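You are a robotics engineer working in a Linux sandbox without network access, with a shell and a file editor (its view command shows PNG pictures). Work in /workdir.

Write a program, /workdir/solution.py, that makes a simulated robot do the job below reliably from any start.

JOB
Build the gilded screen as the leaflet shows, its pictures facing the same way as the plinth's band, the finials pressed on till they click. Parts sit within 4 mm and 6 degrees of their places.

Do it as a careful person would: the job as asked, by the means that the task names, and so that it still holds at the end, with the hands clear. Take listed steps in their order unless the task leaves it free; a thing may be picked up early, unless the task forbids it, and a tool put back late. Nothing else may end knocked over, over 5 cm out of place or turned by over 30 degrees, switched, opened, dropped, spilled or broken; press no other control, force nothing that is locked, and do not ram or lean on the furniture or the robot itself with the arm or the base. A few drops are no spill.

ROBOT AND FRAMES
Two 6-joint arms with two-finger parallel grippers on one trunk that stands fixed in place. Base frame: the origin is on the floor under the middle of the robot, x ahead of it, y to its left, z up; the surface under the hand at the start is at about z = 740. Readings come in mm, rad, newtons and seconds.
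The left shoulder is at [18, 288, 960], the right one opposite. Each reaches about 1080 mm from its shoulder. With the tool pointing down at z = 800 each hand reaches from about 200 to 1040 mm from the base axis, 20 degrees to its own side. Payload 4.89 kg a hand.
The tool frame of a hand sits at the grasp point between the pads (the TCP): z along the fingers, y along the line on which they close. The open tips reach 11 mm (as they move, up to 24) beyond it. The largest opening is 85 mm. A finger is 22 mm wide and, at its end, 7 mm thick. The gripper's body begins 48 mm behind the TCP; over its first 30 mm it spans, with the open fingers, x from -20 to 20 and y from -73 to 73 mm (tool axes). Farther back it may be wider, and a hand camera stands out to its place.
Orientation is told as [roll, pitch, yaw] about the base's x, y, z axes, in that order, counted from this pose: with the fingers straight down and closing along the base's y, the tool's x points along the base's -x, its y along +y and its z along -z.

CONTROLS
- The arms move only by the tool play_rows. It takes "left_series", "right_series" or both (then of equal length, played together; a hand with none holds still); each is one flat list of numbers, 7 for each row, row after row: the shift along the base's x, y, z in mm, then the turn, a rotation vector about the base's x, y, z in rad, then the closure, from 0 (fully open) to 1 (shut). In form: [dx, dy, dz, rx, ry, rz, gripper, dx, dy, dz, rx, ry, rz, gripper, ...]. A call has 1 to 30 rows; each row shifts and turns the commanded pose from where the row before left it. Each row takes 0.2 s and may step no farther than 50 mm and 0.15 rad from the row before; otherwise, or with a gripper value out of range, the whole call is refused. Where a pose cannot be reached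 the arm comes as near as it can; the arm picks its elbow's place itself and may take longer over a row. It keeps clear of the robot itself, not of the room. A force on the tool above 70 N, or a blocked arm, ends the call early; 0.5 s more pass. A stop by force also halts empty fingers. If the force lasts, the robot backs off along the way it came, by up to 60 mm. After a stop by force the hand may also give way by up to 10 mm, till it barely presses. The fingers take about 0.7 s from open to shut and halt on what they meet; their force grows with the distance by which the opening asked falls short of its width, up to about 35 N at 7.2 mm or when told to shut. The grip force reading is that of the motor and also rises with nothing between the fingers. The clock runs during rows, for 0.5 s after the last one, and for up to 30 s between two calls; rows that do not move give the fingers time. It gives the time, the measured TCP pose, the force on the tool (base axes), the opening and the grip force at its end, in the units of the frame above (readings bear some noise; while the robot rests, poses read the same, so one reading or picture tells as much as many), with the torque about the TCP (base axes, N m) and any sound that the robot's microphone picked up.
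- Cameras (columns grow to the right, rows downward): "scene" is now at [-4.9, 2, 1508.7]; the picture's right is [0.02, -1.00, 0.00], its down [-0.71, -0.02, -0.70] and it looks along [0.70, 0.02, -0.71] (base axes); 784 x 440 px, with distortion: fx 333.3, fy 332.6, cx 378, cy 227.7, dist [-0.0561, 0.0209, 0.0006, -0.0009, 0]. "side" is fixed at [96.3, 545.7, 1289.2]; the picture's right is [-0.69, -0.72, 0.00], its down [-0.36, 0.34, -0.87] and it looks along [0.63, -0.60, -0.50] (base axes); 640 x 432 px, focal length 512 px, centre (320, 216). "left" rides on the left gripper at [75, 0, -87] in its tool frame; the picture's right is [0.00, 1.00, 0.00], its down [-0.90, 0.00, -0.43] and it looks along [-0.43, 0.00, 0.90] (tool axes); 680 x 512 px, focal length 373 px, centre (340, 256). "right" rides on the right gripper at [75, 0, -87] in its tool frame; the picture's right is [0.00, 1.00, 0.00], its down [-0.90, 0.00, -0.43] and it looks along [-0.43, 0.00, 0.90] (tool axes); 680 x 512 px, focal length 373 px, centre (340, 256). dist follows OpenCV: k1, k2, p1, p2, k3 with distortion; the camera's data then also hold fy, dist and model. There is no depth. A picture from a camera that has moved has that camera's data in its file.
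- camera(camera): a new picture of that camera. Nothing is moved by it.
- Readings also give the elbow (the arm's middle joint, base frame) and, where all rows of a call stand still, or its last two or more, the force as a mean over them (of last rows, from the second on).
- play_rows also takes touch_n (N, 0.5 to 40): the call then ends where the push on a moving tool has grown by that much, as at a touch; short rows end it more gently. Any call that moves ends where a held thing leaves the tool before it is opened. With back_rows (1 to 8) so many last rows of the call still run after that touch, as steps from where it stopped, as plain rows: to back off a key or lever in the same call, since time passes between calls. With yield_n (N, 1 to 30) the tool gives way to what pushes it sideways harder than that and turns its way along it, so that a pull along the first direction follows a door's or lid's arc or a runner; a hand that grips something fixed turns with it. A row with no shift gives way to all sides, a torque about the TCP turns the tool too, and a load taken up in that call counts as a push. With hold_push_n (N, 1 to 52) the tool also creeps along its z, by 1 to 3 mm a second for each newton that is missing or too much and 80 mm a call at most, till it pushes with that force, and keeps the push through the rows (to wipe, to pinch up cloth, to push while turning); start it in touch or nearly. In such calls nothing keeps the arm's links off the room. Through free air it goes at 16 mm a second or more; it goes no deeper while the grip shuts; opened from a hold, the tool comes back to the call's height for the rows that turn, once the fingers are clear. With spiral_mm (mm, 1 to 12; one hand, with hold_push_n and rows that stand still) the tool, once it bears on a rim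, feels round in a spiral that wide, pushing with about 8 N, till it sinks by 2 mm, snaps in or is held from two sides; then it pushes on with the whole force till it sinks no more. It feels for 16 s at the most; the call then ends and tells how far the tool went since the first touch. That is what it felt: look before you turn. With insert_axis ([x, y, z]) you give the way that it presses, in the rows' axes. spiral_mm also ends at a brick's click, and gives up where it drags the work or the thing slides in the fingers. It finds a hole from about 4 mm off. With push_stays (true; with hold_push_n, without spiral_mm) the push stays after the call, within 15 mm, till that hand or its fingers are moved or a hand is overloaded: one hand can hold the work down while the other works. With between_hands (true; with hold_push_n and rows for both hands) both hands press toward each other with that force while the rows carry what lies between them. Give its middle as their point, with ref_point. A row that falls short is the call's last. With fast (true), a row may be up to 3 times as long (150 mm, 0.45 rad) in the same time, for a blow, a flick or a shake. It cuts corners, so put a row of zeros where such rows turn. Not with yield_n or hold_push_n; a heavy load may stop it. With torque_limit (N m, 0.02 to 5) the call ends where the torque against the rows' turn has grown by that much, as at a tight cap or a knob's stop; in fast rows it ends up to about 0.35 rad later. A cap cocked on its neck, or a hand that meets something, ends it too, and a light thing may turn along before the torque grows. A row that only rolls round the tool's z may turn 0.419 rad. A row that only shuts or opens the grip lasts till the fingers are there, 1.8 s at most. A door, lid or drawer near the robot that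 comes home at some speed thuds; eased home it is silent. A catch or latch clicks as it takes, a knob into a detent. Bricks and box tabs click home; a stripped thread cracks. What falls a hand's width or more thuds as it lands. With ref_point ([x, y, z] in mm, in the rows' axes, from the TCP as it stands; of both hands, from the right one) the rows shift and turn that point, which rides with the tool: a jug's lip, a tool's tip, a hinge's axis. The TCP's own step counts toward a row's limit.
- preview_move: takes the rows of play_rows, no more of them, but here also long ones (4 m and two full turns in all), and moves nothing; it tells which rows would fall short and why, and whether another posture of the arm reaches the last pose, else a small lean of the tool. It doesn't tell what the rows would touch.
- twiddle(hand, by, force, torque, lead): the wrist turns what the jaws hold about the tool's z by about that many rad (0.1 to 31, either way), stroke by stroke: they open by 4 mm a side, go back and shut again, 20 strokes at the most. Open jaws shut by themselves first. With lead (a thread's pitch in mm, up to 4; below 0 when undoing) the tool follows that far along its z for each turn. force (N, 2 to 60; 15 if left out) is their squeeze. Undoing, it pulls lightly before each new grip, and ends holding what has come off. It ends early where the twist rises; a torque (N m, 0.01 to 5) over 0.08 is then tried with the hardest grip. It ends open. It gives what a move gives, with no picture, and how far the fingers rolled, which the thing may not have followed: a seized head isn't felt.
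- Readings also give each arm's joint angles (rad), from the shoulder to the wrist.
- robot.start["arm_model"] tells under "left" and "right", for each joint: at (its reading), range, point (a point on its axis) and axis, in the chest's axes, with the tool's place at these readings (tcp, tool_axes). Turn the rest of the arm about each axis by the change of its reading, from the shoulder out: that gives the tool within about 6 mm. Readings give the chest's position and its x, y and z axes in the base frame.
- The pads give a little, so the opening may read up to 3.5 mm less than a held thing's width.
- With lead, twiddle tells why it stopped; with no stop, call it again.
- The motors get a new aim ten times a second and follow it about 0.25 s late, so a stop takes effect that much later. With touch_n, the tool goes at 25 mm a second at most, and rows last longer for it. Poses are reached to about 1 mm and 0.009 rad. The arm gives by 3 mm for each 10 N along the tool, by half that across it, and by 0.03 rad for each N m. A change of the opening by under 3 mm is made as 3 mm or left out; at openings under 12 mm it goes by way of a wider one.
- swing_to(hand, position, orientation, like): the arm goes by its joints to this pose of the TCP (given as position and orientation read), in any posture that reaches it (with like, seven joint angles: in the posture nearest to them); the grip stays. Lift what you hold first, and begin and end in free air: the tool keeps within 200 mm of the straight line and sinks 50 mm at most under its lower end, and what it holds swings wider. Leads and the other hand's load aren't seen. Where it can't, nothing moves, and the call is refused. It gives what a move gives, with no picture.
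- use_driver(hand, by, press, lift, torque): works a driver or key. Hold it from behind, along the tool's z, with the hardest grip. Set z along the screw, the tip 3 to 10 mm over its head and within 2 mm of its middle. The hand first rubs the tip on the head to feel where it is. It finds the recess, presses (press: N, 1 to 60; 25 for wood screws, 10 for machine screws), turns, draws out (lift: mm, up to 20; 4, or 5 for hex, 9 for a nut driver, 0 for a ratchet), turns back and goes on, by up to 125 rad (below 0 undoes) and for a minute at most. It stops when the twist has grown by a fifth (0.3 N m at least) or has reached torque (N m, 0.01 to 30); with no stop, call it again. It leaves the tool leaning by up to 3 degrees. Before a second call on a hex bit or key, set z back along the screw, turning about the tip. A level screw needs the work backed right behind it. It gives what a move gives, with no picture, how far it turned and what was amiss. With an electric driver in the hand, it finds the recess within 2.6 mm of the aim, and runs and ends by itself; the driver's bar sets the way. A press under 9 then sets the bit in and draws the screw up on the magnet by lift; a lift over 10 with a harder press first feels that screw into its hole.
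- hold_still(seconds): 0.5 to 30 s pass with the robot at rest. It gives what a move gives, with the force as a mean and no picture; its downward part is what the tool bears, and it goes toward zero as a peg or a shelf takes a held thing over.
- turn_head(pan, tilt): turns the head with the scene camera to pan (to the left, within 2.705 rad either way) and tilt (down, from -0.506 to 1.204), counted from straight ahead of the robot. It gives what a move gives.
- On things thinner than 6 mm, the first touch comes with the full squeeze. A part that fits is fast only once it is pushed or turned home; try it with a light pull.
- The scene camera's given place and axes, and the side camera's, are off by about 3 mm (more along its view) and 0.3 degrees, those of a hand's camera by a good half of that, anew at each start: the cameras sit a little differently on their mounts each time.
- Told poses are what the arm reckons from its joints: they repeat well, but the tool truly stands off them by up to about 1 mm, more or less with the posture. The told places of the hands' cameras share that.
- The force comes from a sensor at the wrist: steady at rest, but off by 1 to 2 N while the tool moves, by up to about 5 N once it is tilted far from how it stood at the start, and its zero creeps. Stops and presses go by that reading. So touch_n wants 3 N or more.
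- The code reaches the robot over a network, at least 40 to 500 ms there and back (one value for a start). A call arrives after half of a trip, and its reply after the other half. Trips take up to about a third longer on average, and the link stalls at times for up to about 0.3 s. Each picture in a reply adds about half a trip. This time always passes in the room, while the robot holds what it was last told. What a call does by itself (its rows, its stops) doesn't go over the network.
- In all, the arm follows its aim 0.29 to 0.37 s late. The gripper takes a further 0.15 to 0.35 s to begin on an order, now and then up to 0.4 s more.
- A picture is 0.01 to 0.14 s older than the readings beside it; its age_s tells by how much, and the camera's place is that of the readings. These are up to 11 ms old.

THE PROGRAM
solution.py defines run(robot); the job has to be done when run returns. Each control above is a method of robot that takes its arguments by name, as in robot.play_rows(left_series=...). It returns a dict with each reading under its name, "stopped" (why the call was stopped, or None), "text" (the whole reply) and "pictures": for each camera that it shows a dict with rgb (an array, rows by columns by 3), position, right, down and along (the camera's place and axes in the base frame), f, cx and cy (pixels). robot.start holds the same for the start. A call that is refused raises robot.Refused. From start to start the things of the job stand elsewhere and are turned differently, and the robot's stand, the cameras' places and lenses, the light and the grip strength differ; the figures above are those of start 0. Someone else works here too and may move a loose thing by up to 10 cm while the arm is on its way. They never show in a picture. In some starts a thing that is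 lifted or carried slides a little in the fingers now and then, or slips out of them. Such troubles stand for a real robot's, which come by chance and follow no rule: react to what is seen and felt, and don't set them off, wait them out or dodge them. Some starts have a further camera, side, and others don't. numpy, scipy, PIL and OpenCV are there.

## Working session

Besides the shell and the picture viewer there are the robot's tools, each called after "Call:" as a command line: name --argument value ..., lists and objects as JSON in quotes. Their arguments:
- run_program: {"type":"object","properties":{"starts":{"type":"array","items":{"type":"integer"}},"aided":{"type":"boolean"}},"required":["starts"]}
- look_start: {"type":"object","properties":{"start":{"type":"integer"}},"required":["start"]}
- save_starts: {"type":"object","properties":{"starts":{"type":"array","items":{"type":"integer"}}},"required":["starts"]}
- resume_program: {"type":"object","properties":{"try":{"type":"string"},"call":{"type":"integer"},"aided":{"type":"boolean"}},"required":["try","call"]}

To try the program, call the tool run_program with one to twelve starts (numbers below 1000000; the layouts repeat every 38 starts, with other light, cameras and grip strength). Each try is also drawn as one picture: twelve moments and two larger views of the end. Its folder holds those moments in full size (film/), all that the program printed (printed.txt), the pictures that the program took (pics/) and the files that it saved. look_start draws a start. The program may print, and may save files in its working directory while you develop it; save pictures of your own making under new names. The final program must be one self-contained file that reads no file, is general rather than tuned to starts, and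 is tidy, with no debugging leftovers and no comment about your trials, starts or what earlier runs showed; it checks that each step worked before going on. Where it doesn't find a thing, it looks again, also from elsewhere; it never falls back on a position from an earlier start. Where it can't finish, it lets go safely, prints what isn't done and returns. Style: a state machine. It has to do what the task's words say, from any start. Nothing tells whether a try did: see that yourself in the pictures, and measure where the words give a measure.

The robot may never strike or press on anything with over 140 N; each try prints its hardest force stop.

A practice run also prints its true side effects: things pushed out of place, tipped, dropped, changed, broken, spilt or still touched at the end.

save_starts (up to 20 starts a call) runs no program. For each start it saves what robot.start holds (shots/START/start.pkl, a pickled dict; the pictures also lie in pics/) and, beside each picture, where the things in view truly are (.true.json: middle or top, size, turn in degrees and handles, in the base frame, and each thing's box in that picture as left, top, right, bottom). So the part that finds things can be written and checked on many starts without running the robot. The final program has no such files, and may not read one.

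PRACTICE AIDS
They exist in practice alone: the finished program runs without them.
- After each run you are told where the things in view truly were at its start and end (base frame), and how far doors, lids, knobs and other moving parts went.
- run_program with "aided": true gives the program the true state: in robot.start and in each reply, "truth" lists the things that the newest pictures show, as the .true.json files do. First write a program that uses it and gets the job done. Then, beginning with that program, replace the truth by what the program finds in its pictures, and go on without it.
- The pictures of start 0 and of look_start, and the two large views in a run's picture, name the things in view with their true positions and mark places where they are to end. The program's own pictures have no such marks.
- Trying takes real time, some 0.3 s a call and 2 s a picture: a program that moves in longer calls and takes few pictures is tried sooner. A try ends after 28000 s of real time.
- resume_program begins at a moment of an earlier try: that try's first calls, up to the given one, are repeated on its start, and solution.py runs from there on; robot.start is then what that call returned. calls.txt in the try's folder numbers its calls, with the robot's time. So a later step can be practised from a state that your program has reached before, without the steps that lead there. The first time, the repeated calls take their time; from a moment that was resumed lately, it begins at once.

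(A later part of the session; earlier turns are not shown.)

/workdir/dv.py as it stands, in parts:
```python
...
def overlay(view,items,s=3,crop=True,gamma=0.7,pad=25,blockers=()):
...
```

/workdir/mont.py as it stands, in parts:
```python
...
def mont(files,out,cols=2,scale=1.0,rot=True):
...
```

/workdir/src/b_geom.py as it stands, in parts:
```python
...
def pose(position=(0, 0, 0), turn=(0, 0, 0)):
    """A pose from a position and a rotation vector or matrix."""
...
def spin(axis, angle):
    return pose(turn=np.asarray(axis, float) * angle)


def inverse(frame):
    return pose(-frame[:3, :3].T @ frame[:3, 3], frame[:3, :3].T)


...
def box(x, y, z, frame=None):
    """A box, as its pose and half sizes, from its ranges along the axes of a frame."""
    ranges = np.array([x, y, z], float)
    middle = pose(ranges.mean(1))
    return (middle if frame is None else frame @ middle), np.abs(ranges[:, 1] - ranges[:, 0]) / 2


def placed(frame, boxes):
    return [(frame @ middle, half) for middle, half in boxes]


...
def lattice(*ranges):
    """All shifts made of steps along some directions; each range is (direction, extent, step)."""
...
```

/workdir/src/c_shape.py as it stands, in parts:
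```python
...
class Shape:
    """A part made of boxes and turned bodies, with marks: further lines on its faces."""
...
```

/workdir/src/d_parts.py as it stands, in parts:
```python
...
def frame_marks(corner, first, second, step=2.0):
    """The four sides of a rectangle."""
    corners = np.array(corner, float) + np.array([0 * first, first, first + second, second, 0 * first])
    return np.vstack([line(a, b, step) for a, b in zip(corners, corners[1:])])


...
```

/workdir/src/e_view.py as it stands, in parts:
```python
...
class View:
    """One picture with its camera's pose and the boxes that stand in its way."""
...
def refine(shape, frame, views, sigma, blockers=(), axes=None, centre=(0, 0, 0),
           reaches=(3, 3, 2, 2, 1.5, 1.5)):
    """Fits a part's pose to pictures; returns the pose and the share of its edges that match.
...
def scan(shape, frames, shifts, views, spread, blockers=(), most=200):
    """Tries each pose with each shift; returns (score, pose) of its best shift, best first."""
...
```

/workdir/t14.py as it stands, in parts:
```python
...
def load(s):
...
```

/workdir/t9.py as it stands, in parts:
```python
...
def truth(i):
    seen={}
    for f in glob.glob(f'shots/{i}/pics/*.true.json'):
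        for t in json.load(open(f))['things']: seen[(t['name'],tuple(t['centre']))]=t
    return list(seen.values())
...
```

```bash
cd /workdir && cat src/g_scene.py; cat solution_x.py; cat dv.py; cat t14.py t15.py
```

```text
# ------------------------------------------------------------------ finding things

def about(frame, point, turn):
    """The pose turned about one of its own points by a rotation vector in the base's axes."""
    pivot = pose(apply(frame, point))
    return pivot @ pose(turn=turn) @ inverse(pivot) @ frame


def calibrate(picture, tool, opening):
    """How a hand's camera sits off its told place, from the finger pads in its picture."""
    view, pads = View(picture), pad_marks(opening)
    right, down, along = view.told[:3, :3].T
    found = scan(pads, [tool], lattice((right, 6, 0.5), (down, 6, 0.5), (along, 9, 1)), [view], 1)[0][1]
    rough = pose(view.told[:3, :3].T @ (tool[:3, 3] - found[:3, 3]))
    change, _ = adjust([(view, pads, (), lambda x: inverse(view.told @ rough @ nudge(x)) @ tool)],
                       [3, 3, 3, 0.002, 0.002, 0.002], (3, 3, 2, 2, 1.5, 1.5))
    return rough @ nudge(change)


def find_plinth(view):
    """Where a picture from afar may show the plinth, the likeliest place first."""
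    cells = np.array([650, 0, 740 - TABLE_TOP]) + lattice((X, 350, 5), (Y, 500, 5))
    cells = cells[view.sees(cells)]
    view.neutral = (0.08, 0.08, np.median(view.light) + 0.2)
    share = np.mean([view.shows('dark', cells + shift) for shift in lattice((X, 25, 25), (Y, 25, 25))], 0)
    guesses = []
    for tile in tiles(cells[share > 0.4], 120):
        frames = [pose(tile.mean(0), yaw * Z) for yaw in np.arange(-1.56, 1.57, 0.06)]
        guesses.append(scan(PLINTH, frames, tile - tile.mean(0), [view], 1)[0][1])
    fits = [refine(PLINTH, guess, [view], [8, 8, 1, 1e-3, 1e-3, 0.05]) for guess in guesses]
    return sorted(fits, key=lambda fit: -fit[1])


def tiles(points, size):
    """The points, sorted into squares."""
    _, labels = np.unique(np.floor(points[:, :2] / size), axis=0, return_inverse=True)
    return [points[labels.ravel() == label] for label in range(labels.max(initial=-1) + 1)]


def best_views(views, shape, frame, solids, most):
    """The views that show the most of a shape."""
    points = apply(frame, np.vstack([corners(shape.hull), shape.hull[0][0][:3, 3]]))
    middle = points.mean(0)
    worth = [view.sees(points, solids).mean() ** 2 / norm(middle - view.eye) for view in views]
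    return [views[i] for i in np.argsort(worth)[::-1][:most] if worth[i] > 0.2 * max(worth)]


def paint_share(kind, frame, views, solids):
    """The share of a part's faces that the views show in the right paint."""
    right = seen = 0
    for view, (paint, points, normal) in itertools.product(views, kind.paints):
        points = apply(frame, points)
        keep = view.sees(points, solids)
        if normal is not None:
            keep &= unit(view.eye - points) @ (frame[:3, :3] @ normal) > 0.2
        if keep.any():
            right, seen = right + view.shows(paint, points[keep]).sum(), seen + keep.sum()
    return right / seen if seen else np.nan


def polish(kind, shape, frame, views, solids):
    """Fits a part that may lie somewhat off, tilted or higher than guessed."""
    for spread, size in ((3, 2.0), (2, 1.0), (2, 1.0)):
        turns = [0 * X] + [side * size * turn * axis for side in (-1, 1) for axis, turn in zip(
            frame[:3, :3].T, np.minimum(3.5 / np.linalg.norm(
                np.abs(1 - np.eye(3)) * kind.shape.hull[0][1], axis=1), 0.15))]
        frame = scan(shape, [about(frame, kind.centre, turn) for turn in turns],
                     lattice((X, 3 * size, 1.5 * size), (Y, 3 * size, 1.5 * size), (Z, 3 * size, 3 * size)),
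                     views, spread, solids)[0][1]
    return fit(kind, shape, frame, views, solids, [3, 3, 3, 0.1, 0.1, 0.1])


def fit(kind, shape, frame, views, solids, sigma, axes=None):
    return refine(shape, frame, views, sigma, solids, axes=axes, centre=kind.centre)


class Part:
    """A part and where it was last seen."""

    def __init__(self, kind, frame):
        self.kind, self.pose = kind, frame

    @property
    def hull(self):
        return placed(self.pose, self.kind.shape.hull)

    @property
    def centre(self):
        return apply(self.pose, self.kind.centre)


class Scene:
    """The jig, its holders and all parts that are not in a hand."""

    def __init__(self, jig):
        self.jig = jig
        self.holders = []
        self.parts = []

    def solids(self, *without):
        return (placed(self.jig, PLINTH.cores) + self.holders
                + [solid for part in self.parts if part not in without for solid in part.hull])

    def obstacles(self, *without):
        return self.solids(*without) + placed(self.jig, [BOARD, TABLE, LEAFLET])

    def ground(self, middle=(-40, 40, 0), reach=(260, 520)):
        """Points on which a part may rest: on the table, the board or the plinth."""
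        flat = np.array(middle) * (1, 1, 0) + lattice((X, reach[0], 3), (Y, reach[1], 3))
        layers, free = [], np.ones(len(flat), bool)
        for height, support in ((0, PLINTH.hull[0]), (BOARD_TOP, BOARD), (TABLE_TOP, TABLE)):
            beyond = (np.abs(flat - support[0][:3, 3]) - support[1])[:, :2].max(1)
            layers.append(flat[free & (beyond < 3)] + height * Z)
            free &= beyond > -3
        return apply(self.jig, np.vstack(layers))

    def guesses(self, kind, rest, views, ground):
        """Rough poses, as (score, pose), wherever the views show the telling paint."""
        solids, least = self.solids(), min(2, len(views))
        points = ground + rest.key_height * Z
        votes = np.array([view.shows(rest.paint, points) & view.sees(points) for view in views])
        points, votes = points[votes.sum(0) >= least], votes[:, votes.sum(0) >= least]
        seen = np.array([view.sees(points, solids) for view in views])
        votes = (votes & seen).sum(0)
        points = points[(votes >= least) & (votes >= 0.45 * seen.sum(0))]
        shape = kind.shape.within(rest.holder)
        reach = np.hypot(*apply(rest.frame, corners(shape.hull))[:, :2].T).max()
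        yaws = np.linspace(-np.pi, np.pi, int(reach * 0.8) + 1, endpoint=False)
        found = []
        for tile in tiles(points, 45):
            if len(tile) > 2:
                middle = tile.mean(0)
                frames = [pose(middle, yaw * Z) @ rest.frame for yaw in yaws]
                near = best_views(views, shape, frames[0], solids, 3)
                found += scan(shape, frames, tile - middle, near, 3, solids, 100)[:2]
        return sorted(found, key=lambda guess: -guess[0])

    def is_free(self, part):
        return gaps(part.hull[:1], self.solids()).min() > -3.5

    def search(self, kind, views, ground, wanted):
        """Adds so many parts of a kind, or as many as the views show beside the known ones."""
        fits = []
        for rest in kind.rests:
            shape, tried = kind.shape.within(rest.holder), []
            for score, frame in self.guesses(kind, rest, views, ground):
                centre = apply(frame, kind.centre)
                if score < 0.45 or len(tried) > 6 + 4 * wanted:
                    break
                if sum(norm(centre - other) < 12 for other in tried) < 2:
                    tried.append(centre)
                    near = best_views(views, shape, frame, self.solids(), 4)
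                    frame, quality = polish(kind, shape, frame, near, self.solids())
                    if not paint_share(kind, frame, near, self.solids()) < 0.6:
                        fits.append((quality, Part(kind, frame), rest))
            fits.sort(key=lambda entry: -entry[0])
            chosen = []
            for quality, part, how in fits:
                if len(chosen) < wanted and quality > 0.4 and self.is_free(part) and all(
                        gaps(part.hull[:1], other.hull[:1]).min() > -3.5 for _, other, _ in chosen):
                    chosen.append((quality, part, how))
            if len(chosen) == wanted and chosen[-1][0] > 0.55 and (rest.holder or kind is BEAM):
                break
        for _, part, how in chosen:
            self.parts.append(part)
            self.holders += placed(part.pose, how.holder)
        return chosen, fits
def run(robot):
    import pickle
    link=Link(robot); H={s:Hand(s,link) for s in('left','right')}
    T=robot.start['truth']; T=T['things'] if isinstance(T,dict) else T
    P=np.array([t for t in T if t['name']=='sun crest'][0]['centre'])-[639,-390,789]+[714,-45,782]
    link.call('camera',camera='scene')
    def down(p,pitch=0,yaw=0): return pose(p,Rotation.from_euler('xyz',[0,pitch,yaw]).as_matrix()*(-1,1,-1))
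    H['right'].move(down((500,-480,1080)))
    for side,ys in(('left',(380,190,0)),('right',(-380,-190))):
        h=H[side]
        for k,y in enumerate(ys):
            for x in ((-150,50) if k%2==0 else (50,-150)):
                g=down(P+(x,y,225),0.1)
                print(side,x,y,round(h.arm.spare(g)))
                try: h.move(g)
                except Trouble as e: print(e)
                link.call('camera',camera=side)
        h.move(down((500,480*(1 if side=='left' else -1),1080)))
    link.call('camera',camera='scene')
    print(robot.preview_move(left_series=[900,0,0,0,0,0,0]))
"""dev helpers: load the sources, draw overlays"""
import pickle,glob,json,os,sys,time
for f in sorted(glob.glob('/workdir/src/[a-y]_*.py')): exec(compile(open(f).read(),f,'exec'))
from mont import mont
def pic(path):
    if path.endswith('.pkl'):
        r=pickle.load(open(path,'rb')); return r['pictures'][list(r['pictures'])[0]]
    p=json.load(open(path[:-4]+'.json')); p['rgb']=cv2.imread(path)[:,:,::-1].copy(); return p
def overlay(view,items,s=3,crop=True,gamma=0.7,pad=25,blockers=()):
    im=(np.power(view.rgb[:,:,::-1]/255.,gamma)*255).astype(np.uint8)
    im=cv2.resize(im,None,fx=s,fy=s,interpolation=cv2.INTER_CUBIC); allp=[]
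    for sh,fr in items:
        pts,n=view.outline(sh,fr,blockers); px=view.project(apply(fr,pts)); allp.append(px)
        for u in px: cv2.circle(im,(int((u[0]*s-.5)*16),int((u[1]*s-.5)*16)),14,(255,255,0),-1,cv2.LINE_AA,4)
    allp=np.vstack(allp)
    if crop and len(allp):
        a=np.maximum(allp.min(0)-pad,0)*s; b=(allp.max(0)+pad)*s
        im=im[int(a[1]):int(b[1]),int(a[0]):int(b[0])]
    return im
import dev
def rp(v): return dict(position=v.eye,right=v.camera[:3,0],down=v.camera[:3,1],along=v.camera[:3,2],f=v.focal[0],cx=340,cy=256,rgb=v.rgb)
def toolpose(r,side): return pose(r[side+'_position'],Rotation.from_euler('xyz',r[side+'_orientation']).as_matrix()@np.diag([-1.,1,-1]))
def rct(v,F,o,u,w,ru,rv,s,gamma=0.6,grid=10): return dev.rect(rp(v),apply(F,o),F[:3,:3]@u,F[:3,:3]@w,ru,rv,s,gamma,grid)
from dv import *
from t9 import truth
MOUNT=None
def load(s):
    global MOUNT
    st=pickle.load(open(f'shots/{s}/start.pkl','rb')); cor={}
    for side in('left','right'):
        cor[side]=calibrate(st['pictures'][side],toolpose(st,side),st[side+'_width'])
        MOUNT=inverse(toolpose(st,side))@View(st['pictures'][side]).told
    vs=[]
    for f in sorted(glob.glob(f'runs/006_start{s}/pics/*.png')):
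        if '000_' in f or 'scene' in f: continue
        p=pic(f); side=f.split('_')[-1][:-4]; T=View(p).told@inverse(MOUNT)
        v=View(p,cor[side],placed(T,finger_boxes(85))); v.side=side; vs.append(v)
    T=truth(s); o=np.array([t for t in T if t['name']=='sun crest'][0]['centre'])-[639,-390,789]+[714,-45,782]
    jig,q=refine(PLINTH,pose(o),vs,[5,5,2,.003,.003,.02])
    pts=apply(jig,spots((-110,0,BOARD_TOP),(X,40,10),(Y,380,10)))
    for side in cor:
        m=[np.median(sample(v.tint,v.project(pts[v.sees(pts)])),0) for v in vs if v.side==side and v.sees(pts).sum()>30]
        for v in vs:
            if v.side==side: v.neutral=np.median(m,0)
    return vs,jig,q,o,T,m
if __name__=='__main__':
    bad=0
    for s in range(38):
        st=pickle.load(open(f'shots/{s}/start.pkl','rb')); T=truth(s); o=np.array([t for t in T if t['name']=='sun crest'][0]['centre'])-[639,-390,789]+[714,-45,782]
        t=time.time(); f=find_plinth(View(st['pictures']['scene']))
        print(s,[(np.round(a[:2,3]-o[:2]).tolist(),round(np.degrees(np.arctan2(a[1,0],a[0,0]))),round(float(q),2)) for a,q in f[:2]],len(f),round(time.time()-t,1))
from t14 import *
NM={'grooved post':'post','short green panel':'green panel','gilded rail':'rail','top beam':'beam','sun crest':'crest','acorn finial':'finial'}
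MID={'post':70,'crest':20,'finial':17.5}
def go(s):
    vs,jig,q,o,T,m=load(s); sc=Scene(jig); g=sc.ground()
    out=f'{s}:'
    for k in KINDS:
        t=time.time(); ch,fits=sc.search(k,vs,g,k.count); tr=np.array([t['centre'] for t in T if NM.get(t['name'],t['name'])==k.name]+[[0,0,0]])
        d=[np.linalg.norm(tr-apply(p.pose,(0,0,MID.get(k.name,k.centre[2]))),axis=1).min() for q,p,r in ch]
        rej=[q for q,p,r in fits if sc.is_free(p)]
        out+=f" {k.name[:2]}{'' if len(ch)==k.count else '!%d'%len(ch)} q{100*min([q for q,_,_ in ch]+[1]):.0f}/{100*max(rej+[0]):.0f} d{(min if k is FINIAL else max)(d or [0]):.1f} {time.time()-t:.0f}s|"
    pickle.dump((jig,[(p.kind.name,p.pose) for p in sc.parts]),open(f'v/found{s}.pkl','wb'))
    return out
if __name__=='__main__':
    from multiprocessing import Pool
    cv2.setNumThreads(1)
    for o in Pool(2).imap(go,[int(a) for a in sys.argv[1:]]): print(o)
```

View /workdir/start0/pics/000_scene.png

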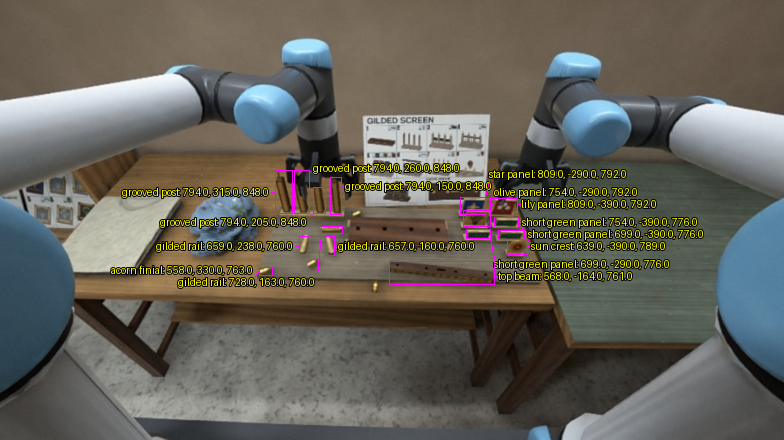

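View /workdir/start0/pics/000_side.png

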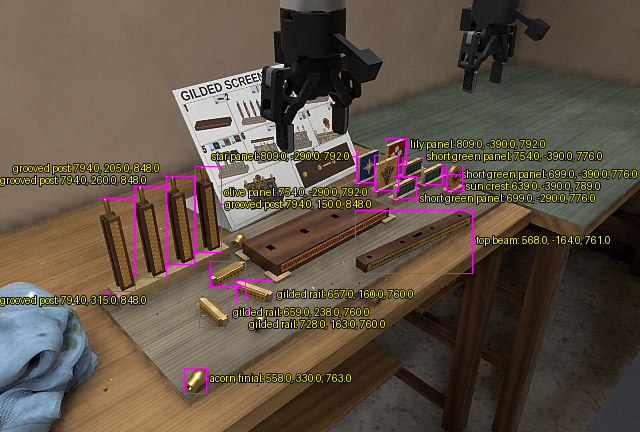

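```bash
cd /workdir && cat t9.py && python - <<'E'
import json,glob
from t9 import truth
for t in truth(0): print({k:v for k,v in t.items() if k!='box'})
E
ls shots/0 shots/0/pics; cat dev.py | head -60; cat mont.py
```

```text
from dv import *
def truth(i):
    seen={}
    for f in glob.glob(f'shots/{i}/pics/*.true.json'):
        for t in json.load(open(f))['things']: seen[(t['name'],tuple(t['centre']))]=t
    return list(seen.values())
if __name__=='__main__':
  S={}; leaf=[]
  for i in range(38):
    s=pickle.load(open(f'shots/{i}/start.pkl','rb')); T=truth(i)
    o=np.array([t for t in T if t['name']=='sun crest'][0]['centre'])-[639,-390,789]; P=o+[714,-45,782]
    for c in('left','right','scene'):
        v=View(s['pictures'][c])
        def col(pts):
            pts=np.array(pts,float).reshape(-1,3); px=v.project(pts); ok=v.inside(px)&((px[:,1]<300)|(abs(px[:,0]-340)<110)|(c=='scene'))&(px[:,1]<470)
            if ok.sum()==0: return None
            return np.median(np.stack([sample(v.gold,px[ok]),sample(v.red,px[ok]),sample(v.light,px[ok])],1),0)
        b=col(P+[-100,0,-30]+lattice((X,30,10),(Y,350,20)))
        if b is None: continue
        S.setdefault((c,'board'),[]).append(b)
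        it={'table':P+[-205,0,-42]+lattice((Y,350,20)),'plinth':P+[-25,0,0]+lattice((Y,130,20)),'clamp':P+[[-56,140,-24],[-56,-140,-24]],'leaf':P+[[175,90,10]],'cloth':P+[[60,520,0]]}
        for t in T:
            k=t['name']; ce=np.array(t['centre'])
            if k=='grooved post': it['pin']=ce+[0,0,75]
            elif 'panel' in k: it[k]=ce+[-4,0,8]+lattice((Y,24,8),(Z,4,4))
            elif k=='top beam': it[k]=ce+[0,0,9]+lattice((np.array([np.cos(np.radians(t['yaw'])),np.sin(np.radians(t['yaw'])),0]),100,20))
            else: it[k]=ce+lattice((X,6,3),(Y,6,3))
        for k,p in it.items():
            r=col(p)
            if r is not None: S.setdefault((c=='scene',k),[]).append(r-b)
    v=View(s['pictures']['scene']); 
    leaf.append(dev.rect(dict(rp(v),cx=v.centre[0],cy=v.centre[1]),P+[150,-45,-42],-Y,unit(np.array([.5,0,.87])),(-200,200),(0,300),0.6,1.0,1000))
  for k,v in sorted(S.items(),key=str):
    v=np.array(v); print(k,len(v),*[np.round(np.percentile(v[:,j],[3,25,50,75,97]),2) for j in range(3)])
  mont(leaf,'v/a.png',8,1,False)
{'name': 'grooved post', 'centre': [794.0, 315.0, 848.0], 'size': [22.0, 22.0, 180.0], 'yaw': -90.0, 'tilt': 0, 'foot_top_z': [758.0, 938.0]}
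{'name': 'grooved post', 'centre': [794.0, 260.0, 848.0], 'size': [22.0, 22.0, 180.0], 'yaw': -90.0, 'tilt': 0, 'foot_top_z': [758.0, 938.0]}
{'name': 'grooved post', 'centre': [794.0, 205.0, 848.0], 'size': [22.0, 22.0, 180.0], 'yaw': -90.0, 'tilt': 0, 'foot_top_z': [758.0, 938.0]}
{'name': 'grooved post', 'centre': [794.0, 150.0, 848.0], 'size': [22.0, 22.0, 180.0], 'yaw': -90.0, 'tilt': 0, 'foot_top_z': [758.0, 938.0]}
{'name': 'short green panel', 'centre': [754.0, -390.0, 776.0], 'size': [68.0, 8.0, 40.0], 'yaw': -90.0, 'tilt': 0, 'foot_top_z': [756.0, 796.0]}
{'name': 'gilded rail', 'centre': [657.0, 160.0, 760.0], 'size': [68.0, 18.0, 16.0], 'yaw': -162.0, 'tilt': 0, 'foot_top_z': [752.0, 768.0]}
{'name': 'short green panel', 'centre': [699.0, -290.0, 776.0], 'size': [68.0, 8.0, 40.0], 'yaw': -90.0, 'tilt': 0, 'foot_top_z': [756.0, 796.0]}
{'name': 'gilded rail', 'centre': [659.0, 238.0, 760.0], 'size': [68.0, 18.0, 16.0], 'yaw': 178.0, 'tilt': 0, 'foot_top_z': [752.0, 768.0]}
{'name': 'short green panel', 'centre': [699.0, -390.0, 776.0], 'size': [68.0, 8.0, 40.0], 'yaw': -90.0, 'tilt': 0, 'foot_top_z': [756.0, 796.0]}
{'name': 'gilded rail', 'centre': [728.0, 163.0, 760.0], 'size': [68.0, 18.0, 16.0], 'yaw': -87.0, 'tilt': 0, 'foot_top_z': [752.0, 768.0]}
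{'name': 'lily panel', 'centre': [809.0, -390.0, 792.0], 'size': [68.0, 8.0, 73.0], 'yaw': -90.0, 'tilt': 0, 'foot_top_z': [756.0, 829.0]}
{'name': 'olive panel', 'centre': [754.0, -290.0, 792.0], 'size': [68.0, 8.0, 73.0], 'yaw': -90.0, 'tilt': 0, 'foot_top_z': [756.0, 829.0]}
{'name': 'star panel', 'centre': [809.0, -290.0, 792.0], 'size': [68.0, 8.0, 73.0], 'yaw': -90.0, 'tilt': 0, 'foot_top_z': [756.0, 829.0]}
{'name': 'top beam', 'centre': [568.0, -164.0, 761.0], 'size': [290.0, 28.0, 18.0], 'yaw': -97.0, 'tilt': 0, 'foot_top_z': [752.0, 770.0]}
{'name': 'sun crest', 'centre': [639.0, -390.0, 789.0], 'size': [50.0, 8.0, 66.0], 'yaw': -90.0, 'tilt': 0, 'foot_top_z': [756.0, 822.0]}
{'name': 'acorn finial', 'centre': [558.0, 330.0, 763.0], 'size': [21.0, 21.0, 35.0], 'yaw': 111.0, 'tilt': 85, 'foot_top_z': [751.0, 775.0]}
shots/0:
pics
start.pkl

shots/0/pics:
000_left.json
000_left.png
000_left.true.json
000_right.json
000_right.png
000_right.true.json
000_scene.json
000_scene.png
000_scene.true.json
000_side.json
000_side.png
000_side.true.json
import pickle,cv2,numpy as np
def load(path,c=None):
    r=pickle.load(open(path,'rb')); p=r['pictures'][c or list(r['pictures'])[0]]; return p,r
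def proj(p,X):
    X=np.asarray(X,float)-p['position']; z=X@p['along']
    return np.stack([p['cx']+p['f']*(X@p['right'])/z,p['cy']+p['f']*(X@p['down'])/z],-1)
def rect(p,o,u,v,ru,rv,s,gamma=0.6,grid=10):
    """orthographic view of the plane through o spanned by u (right) and v (up)"""
    a=np.arange(ru[0],ru[1],1/s); b=np.arange(rv[1],rv[0],-1/s)
    X=np.array(o,float)+a[None,:,None]*np.array(u,float)+b[:,None,None]*np.array(v,float)
    uv=proj(p,X).astype(np.float32)-0.5
    im=cv2.remap(p['rgb'][:,:,::-1].copy(),uv[...,0],uv[...,1],cv2.INTER_CUBIC)
    im=(np.power(im/255.,gamma)*255).astype(np.uint8); ov=im.copy()
    for k in range(int(np.ceil(ru[0]/grid))*grid,int(ru[1]),grid):
        x=int(round((k-ru[0])*s)); cv2.line(ov,(x,0),(x,im.shape[0]),(0,255,0),1); cv2.putText(im,str(k),(x+1,12),0,0.35,(0,255,255),1); cv2.putText(ov,str(k),(x+1,12),0,0.35,(0,255,255),1)
    for k in range(int(np.ceil(rv[0]/grid))*grid,int(rv[1]),grid):
        y=int(round((rv[1]-k)*s)); cv2.line(ov,(0,y),(im.shape[1],y),(0,255,0),1); cv2.putText(im,str(k),(1,y-1),0,0.35,(0,255,255),1); cv2.putText(ov,str(k),(1,y-1),0,0.35,(0,255,255),1)
    return cv2.addWeighted(im,0.75,ov,0.25,0)
import sys,cv2,numpy as np
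def mont(files,out,cols=2,scale=1.0,rot=True):
    ims=[]
    for f in files:
        im=cv2.imread(f) if isinstance(f,str) else f
        if rot: im=im[::-1,::-1].copy()
        im=cv2.resize(im,None,fx=scale,fy=scale,interpolation=cv2.INTER_CUBIC if scale>1 else cv2.INTER_AREA)
        if isinstance(f,str): cv2.putText(im,f.split('/')[-1][:-4],(5,18),0,0.6,(0,255,255),2)
        ims.append(im)
    h=max(i.shape[0] for i in ims); w=max(i.shape[1] for i in ims)
    ims=[cv2.copyMakeBorder(i,0,h-i.shape[0],0,w-i.shape[1],cv2.BORDER_CONSTANT) for i in ims]
    while len(ims)%cols: ims.append(ims[0]*0)
    cv2.imwrite(out,np.vstack([np.hstack(ims[j:j+cols]) for j in range(0,len(ims),cols)]))
if __name__=='__main__':
    mont(sys.argv[5:],sys.argv[1],int(sys.argv[2]),float(sys.argv[3]),int(sys.argv[4]))
```

```bash
cd /workdir && cat t18.py; python - <<'E'
from t9 import *
for s in range(38):
    T=truth(s); o=np.array([t for t in T if t['name']=='sun crest'][0]['centre'])-[639,-390,789]+[714,-45,782]
    f=lambda n:[(int(t['centre'][0]-o[0]),int(t['centre'][1]-o[1]))+((t['tilt'],) if t['tilt'] not in(0,85) else ()) for t in T if n in t['name']]
    print(s,o[:2].astype(int).tolist(),'R',*f('rail'),'B',*f('beam'),'F',*f('finial'))
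E
```

```text
from t15 import *
def leaf(W,H): return Shape(marks=[frame_marks((0,-W/2,0),W*Y,H*Z,8)],hull=[box((0,1),(-W/2,W/2),(0,H))])
ims=[]
for s in (1,13,4):
    vs,jig,q,o,T,m=load(s); st=pickle.load(open(f'shots/{s}/start.pkl','rb'))
    sv=View(pic(sorted(glob.glob(f'runs/006_start{s}/pics/*scene.png'))[-1])); V=vs+[sv]+([View(st['pictures']['side'])] if 'side' in st['pictures'] else [])
    best=[]
    for W in (340,360,380,400,420):
      for lean in (.3,.4,.5,.6):
        H=W*.75
        fr=[jig@pose((160,0,TABLE_TOP),a*Z)@spin(Y,lean) for a in np.arange(-.15,.16,.05)]
        r=scan(leaf(W,H),fr,lattice((X,40,5),(Y,130,5)),V,4)[0]; best.append((r[0],W,H,lean,r[1]))
    sc,W,H,lean,f=max(best,key=lambda b:b[0]); print(sc,W,H,lean)
    for it in range(2):
        res=[]
        for dW,dH in itertools.product((-10,-4,0,4,10),(-30,-15,-5,0,5,15,30)) if it==0 else itertools.product((-2,0,2),(-4,-2,0,2,4)):
            f2,q=refine(leaf(W+dW,H+dH),f,V,[10,10,5,.02,.1,.05],reaches=(8,6,4,3,2)); res.append((q,W+dW,H+dH,f2))
        q,W,H,f=max(res,key=lambda b:b[0])
    r=inverse(jig)@f; print(q,W,H,np.round(r[:3,3],1),np.round(Rotation.from_matrix(r[:3,:3]).as_euler('xyz'),3))
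    ims+=[overlay(v,[(leaf(W,H),f)],1,crop=False)[:432,:640] for v in (V[-1],vs[5],vs[8])]
mont(ims,'v/a.png',3,.8,False)
0 [714, -45] R (-57, 205) (-55, 283) (14, 208) B (-146, -119) F (-156, 375)
1 [714, -45] R (-9, 413, 19) (168, 361) (-68, 275) B (-129, -34) F (-192, 235)
2 [764, 55] R (-54, 251) (-88, 173) (-13, 411) B (-160, -65) F (-189, 245)
3 [714, -95] R (-93, 268) (139, 252, 21) (176, 337) B (-127, 0) F (-136, 272)
4 [714, 5] R (-18, 377) (-64, 303) (157, 300) B (-184, -48, 15) F (-134, 173)
5 [614, 5] R (129, 411, 19) (-15, 227) (-92, 336) B (-167, -23) F (-81, 114)
6 [664, -45] R (-83, 339) (162, 375, 11) (0, 259) B (-192, 99) F (-132, 344)
7 [714, -45] R (-12, 221) (-98, 223) (164, 369) B (-142, -91) F (-136, 422)
8 [614, 105] R (-36, 235) (126, 397) (176, 295) B (-102, -102) F (-160, 434)
9 [564, 105] R (117, 276) (-65, 227) (-61, 296) B (-135, 26) F (-161, 430)
10 [764, 5] R (-3, 217) (149, 348, 90) (-10, 364) B (-127, 0) F (-128, 317)
11 [614, -45] R (20, 376) (-40, 193) (142, 390) B (-163, -17) F (-116, 334)
12 [614, 105] R (-102, 322) (14, 217) (172, 353) B (-127, 0) F (-146, 395, 72)
13 [564, 5] R (-20, 359) (-71, 263) (68, 424, 90) B (-185, -158, 13) F (-153, 98)
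14 [564, -45] R (-51, 247) (164, 261) (142, 352, 19) B (-159, 21) F (-188, 363)
15 [714, 5] R (129, 372) (-73, 274) (-47, 189) B (-127, 0) F (-151, 368)
16 [714, -95] R (178, 332) (-80, 429) (-29, 260) B (-127, 0) F (-129, 323)
17 [764, 5] R (-20, 267) (143, 339, 16) (-63, 375) B (-141, 22) F (-145, 270)
18 [614, 5] R (13, 396) (112, 424) (-17, 238) B (-107, 23) F (-198, 162)
19 [714, 55] R (44, 431) (-53, 220) (178, 341) B (-127, 0) F (-155, 363)
20 [664, 5] R (-70, 198) (153, 309, 90) (-89, 384) B (-186, -98, 12) F (-189, 328)
21 [664, 55] R (167, 368) (-45, 304) (-66, 218) B (-127, 0) F (-123, 388)
22 [764, -45] R (176, 339) (2, 207) (-15, 383) B (-127, 0) F (-208, 162)
23 [764, -95] R (123, 281) (-14, 253) (146, 392, 15) B (-127, 0) F (-156, 380)
24 [714, -45] R (32, 423) (-8, 215) (-77, 245) B (-127, 0) F (-88, 66)
25 [664, 5] R (86, 428, 90) (-82, 224) (129, 266) B (-127, 0) F (-166, 361)
26 [764, -95] R (12, 294) (-31, 213) (124, 313) B (-127, 0) F (-164, 260)
27 [614, -45] R (12, 390) (-89, 157) (169, 364) B (-127, 0) F (-153, 192)
28 [614, 55] R (-89, 406, 20) (152, 316) (-79, 275) B (-144, -44) F (-137, 313)
29 [714, -45] R (18, 424) (-59, 253) (126, 317) B (-167, 98) F (-121, 384)
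30 [664, 55] R (-101, 224) (-38, 258) (-73, 377) B (-141, -87) F (-196, 377)
31 [614, 55] R (-82, 143) (-41, 380) (-60, 270) B (-137, -70) F (-122, 397)
32 [664, -45] R (179, 314) (14, 211) (-49, 397) B (-139, -167) F (-168, 230)
33 [664, 5] R (166, 291) (-76, 339) (-56, 192) B (-155, -62) F (-197, 378)
34 [764, 5] R (84, 414, 22) (-44, 246) (-46, 425) B (-135, -137) F (-188, 186)
35 [614, -95] R (-106, 197) (3, 210) (119, 416) B (-155, -267) F (-78, 75)
36 [564, -95] R (154, 394) (169, 320) (-74, 266) B (-128, 69) F (-141, 391)
37 [664, 55] R (-64, 428, 90) (167, 299) (-101, 316) B (-127, 0) F (83, 112)
```

```bash
cd /workdir && cat > t20.py <<'E'
from t15 import *
SHEET=Shape(marks=[frame_marks((0,-210,0),420*Y,297*Z,8)],hull=[box((-8,60),(-218,218),(-10,305))])
def go(s):
    vs,jig,q,o,T,m=load(s)
    sv=View(pic(sorted(glob.glob(f'runs/006_start{s}/pics/*scene.png'))[-1])); V=vs+[sv]
    t=time.time()
    fr=[jig@pose((170,0,TABLE_TOP+7),a*Z)@spin(Y,lean) for a in np.arange(-.2,.21,.04) for lean in (.4,.45,.5,.55,.6)]
    r=scan(SHEET,fr,lattice((X,50,5),(Y,140,4)),V,4,placed(jig,PLINTH.cores))
    f,q=refine(SHEET,r[0][1],V,[10,10,5,.01,.1,.05],reaches=(8,6,4,3,2))
    rr=inverse(jig)@f; print(s,round(r[0][0],2),round(q,2),np.round(rr[:3,3],1),np.round(Rotation.from_matrix(rr[:3,:3]).as_euler('xyz'),3),round(time.time()-t,1))
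    return overlay(sv,[(SHEET,f)],2)[:330,:400]
if __name__=='__main__':
    from multiprocessing import Pool
    cv2.setNumThreads(1)
    mont(Pool(2).map(go,[1,4,7,10,13,20,25,37,2,3,5,6]),'v/a.png',4,.8,False)
E
OMP_NUM_THREADS=1 python t20.py
```

```text
7 0.93 0.76 [173.8 -20.4 -38. ] [-0.005  0.467  0.068] 3.1
10 0.94 0.64 [188.  -15.5 -35.2] [-0.01   0.485  0.132] 3.1
13 0.9 0.73 [183.9 -35.5 -35.3] [-0.001  0.519  0.091] 3.3
20 0.87 0.71 [173.2 -87.3 -35. ] [0.001 0.524 0.112] 3.4
2 0.94 0.66 [174.3 -16.4 -35.4] [ 0.     0.423 -0.051] 3.4
3 0.96 0.62 [177.9  -1.9 -33.6] [ 0.009  0.526 -0.101] 3.0
1 0.87 0.65 [171.4 -79.4 -33.3] [-0.011  0.582  0.048] 3.3
4 0.88 0.5 [162.7 -54.6 -39.7] [-0.002  0.497 -0.035] 3.4
25 0.9 0.73 [187.5  29.4 -37.3] [-0.002  0.499 -0.032] 3.5
37 0.92 0.6 [181.  -30.9 -35.2] [-0.001  0.543 -0.133] 3.3
5 0.93 0.72 [171.5 -16.5 -34.9] [-0.005  0.502  0.046] 3.4
6 0.91 0.6 [165.4 -47.6 -37.8] [ 0.003  0.523 -0.075] 3.3
```

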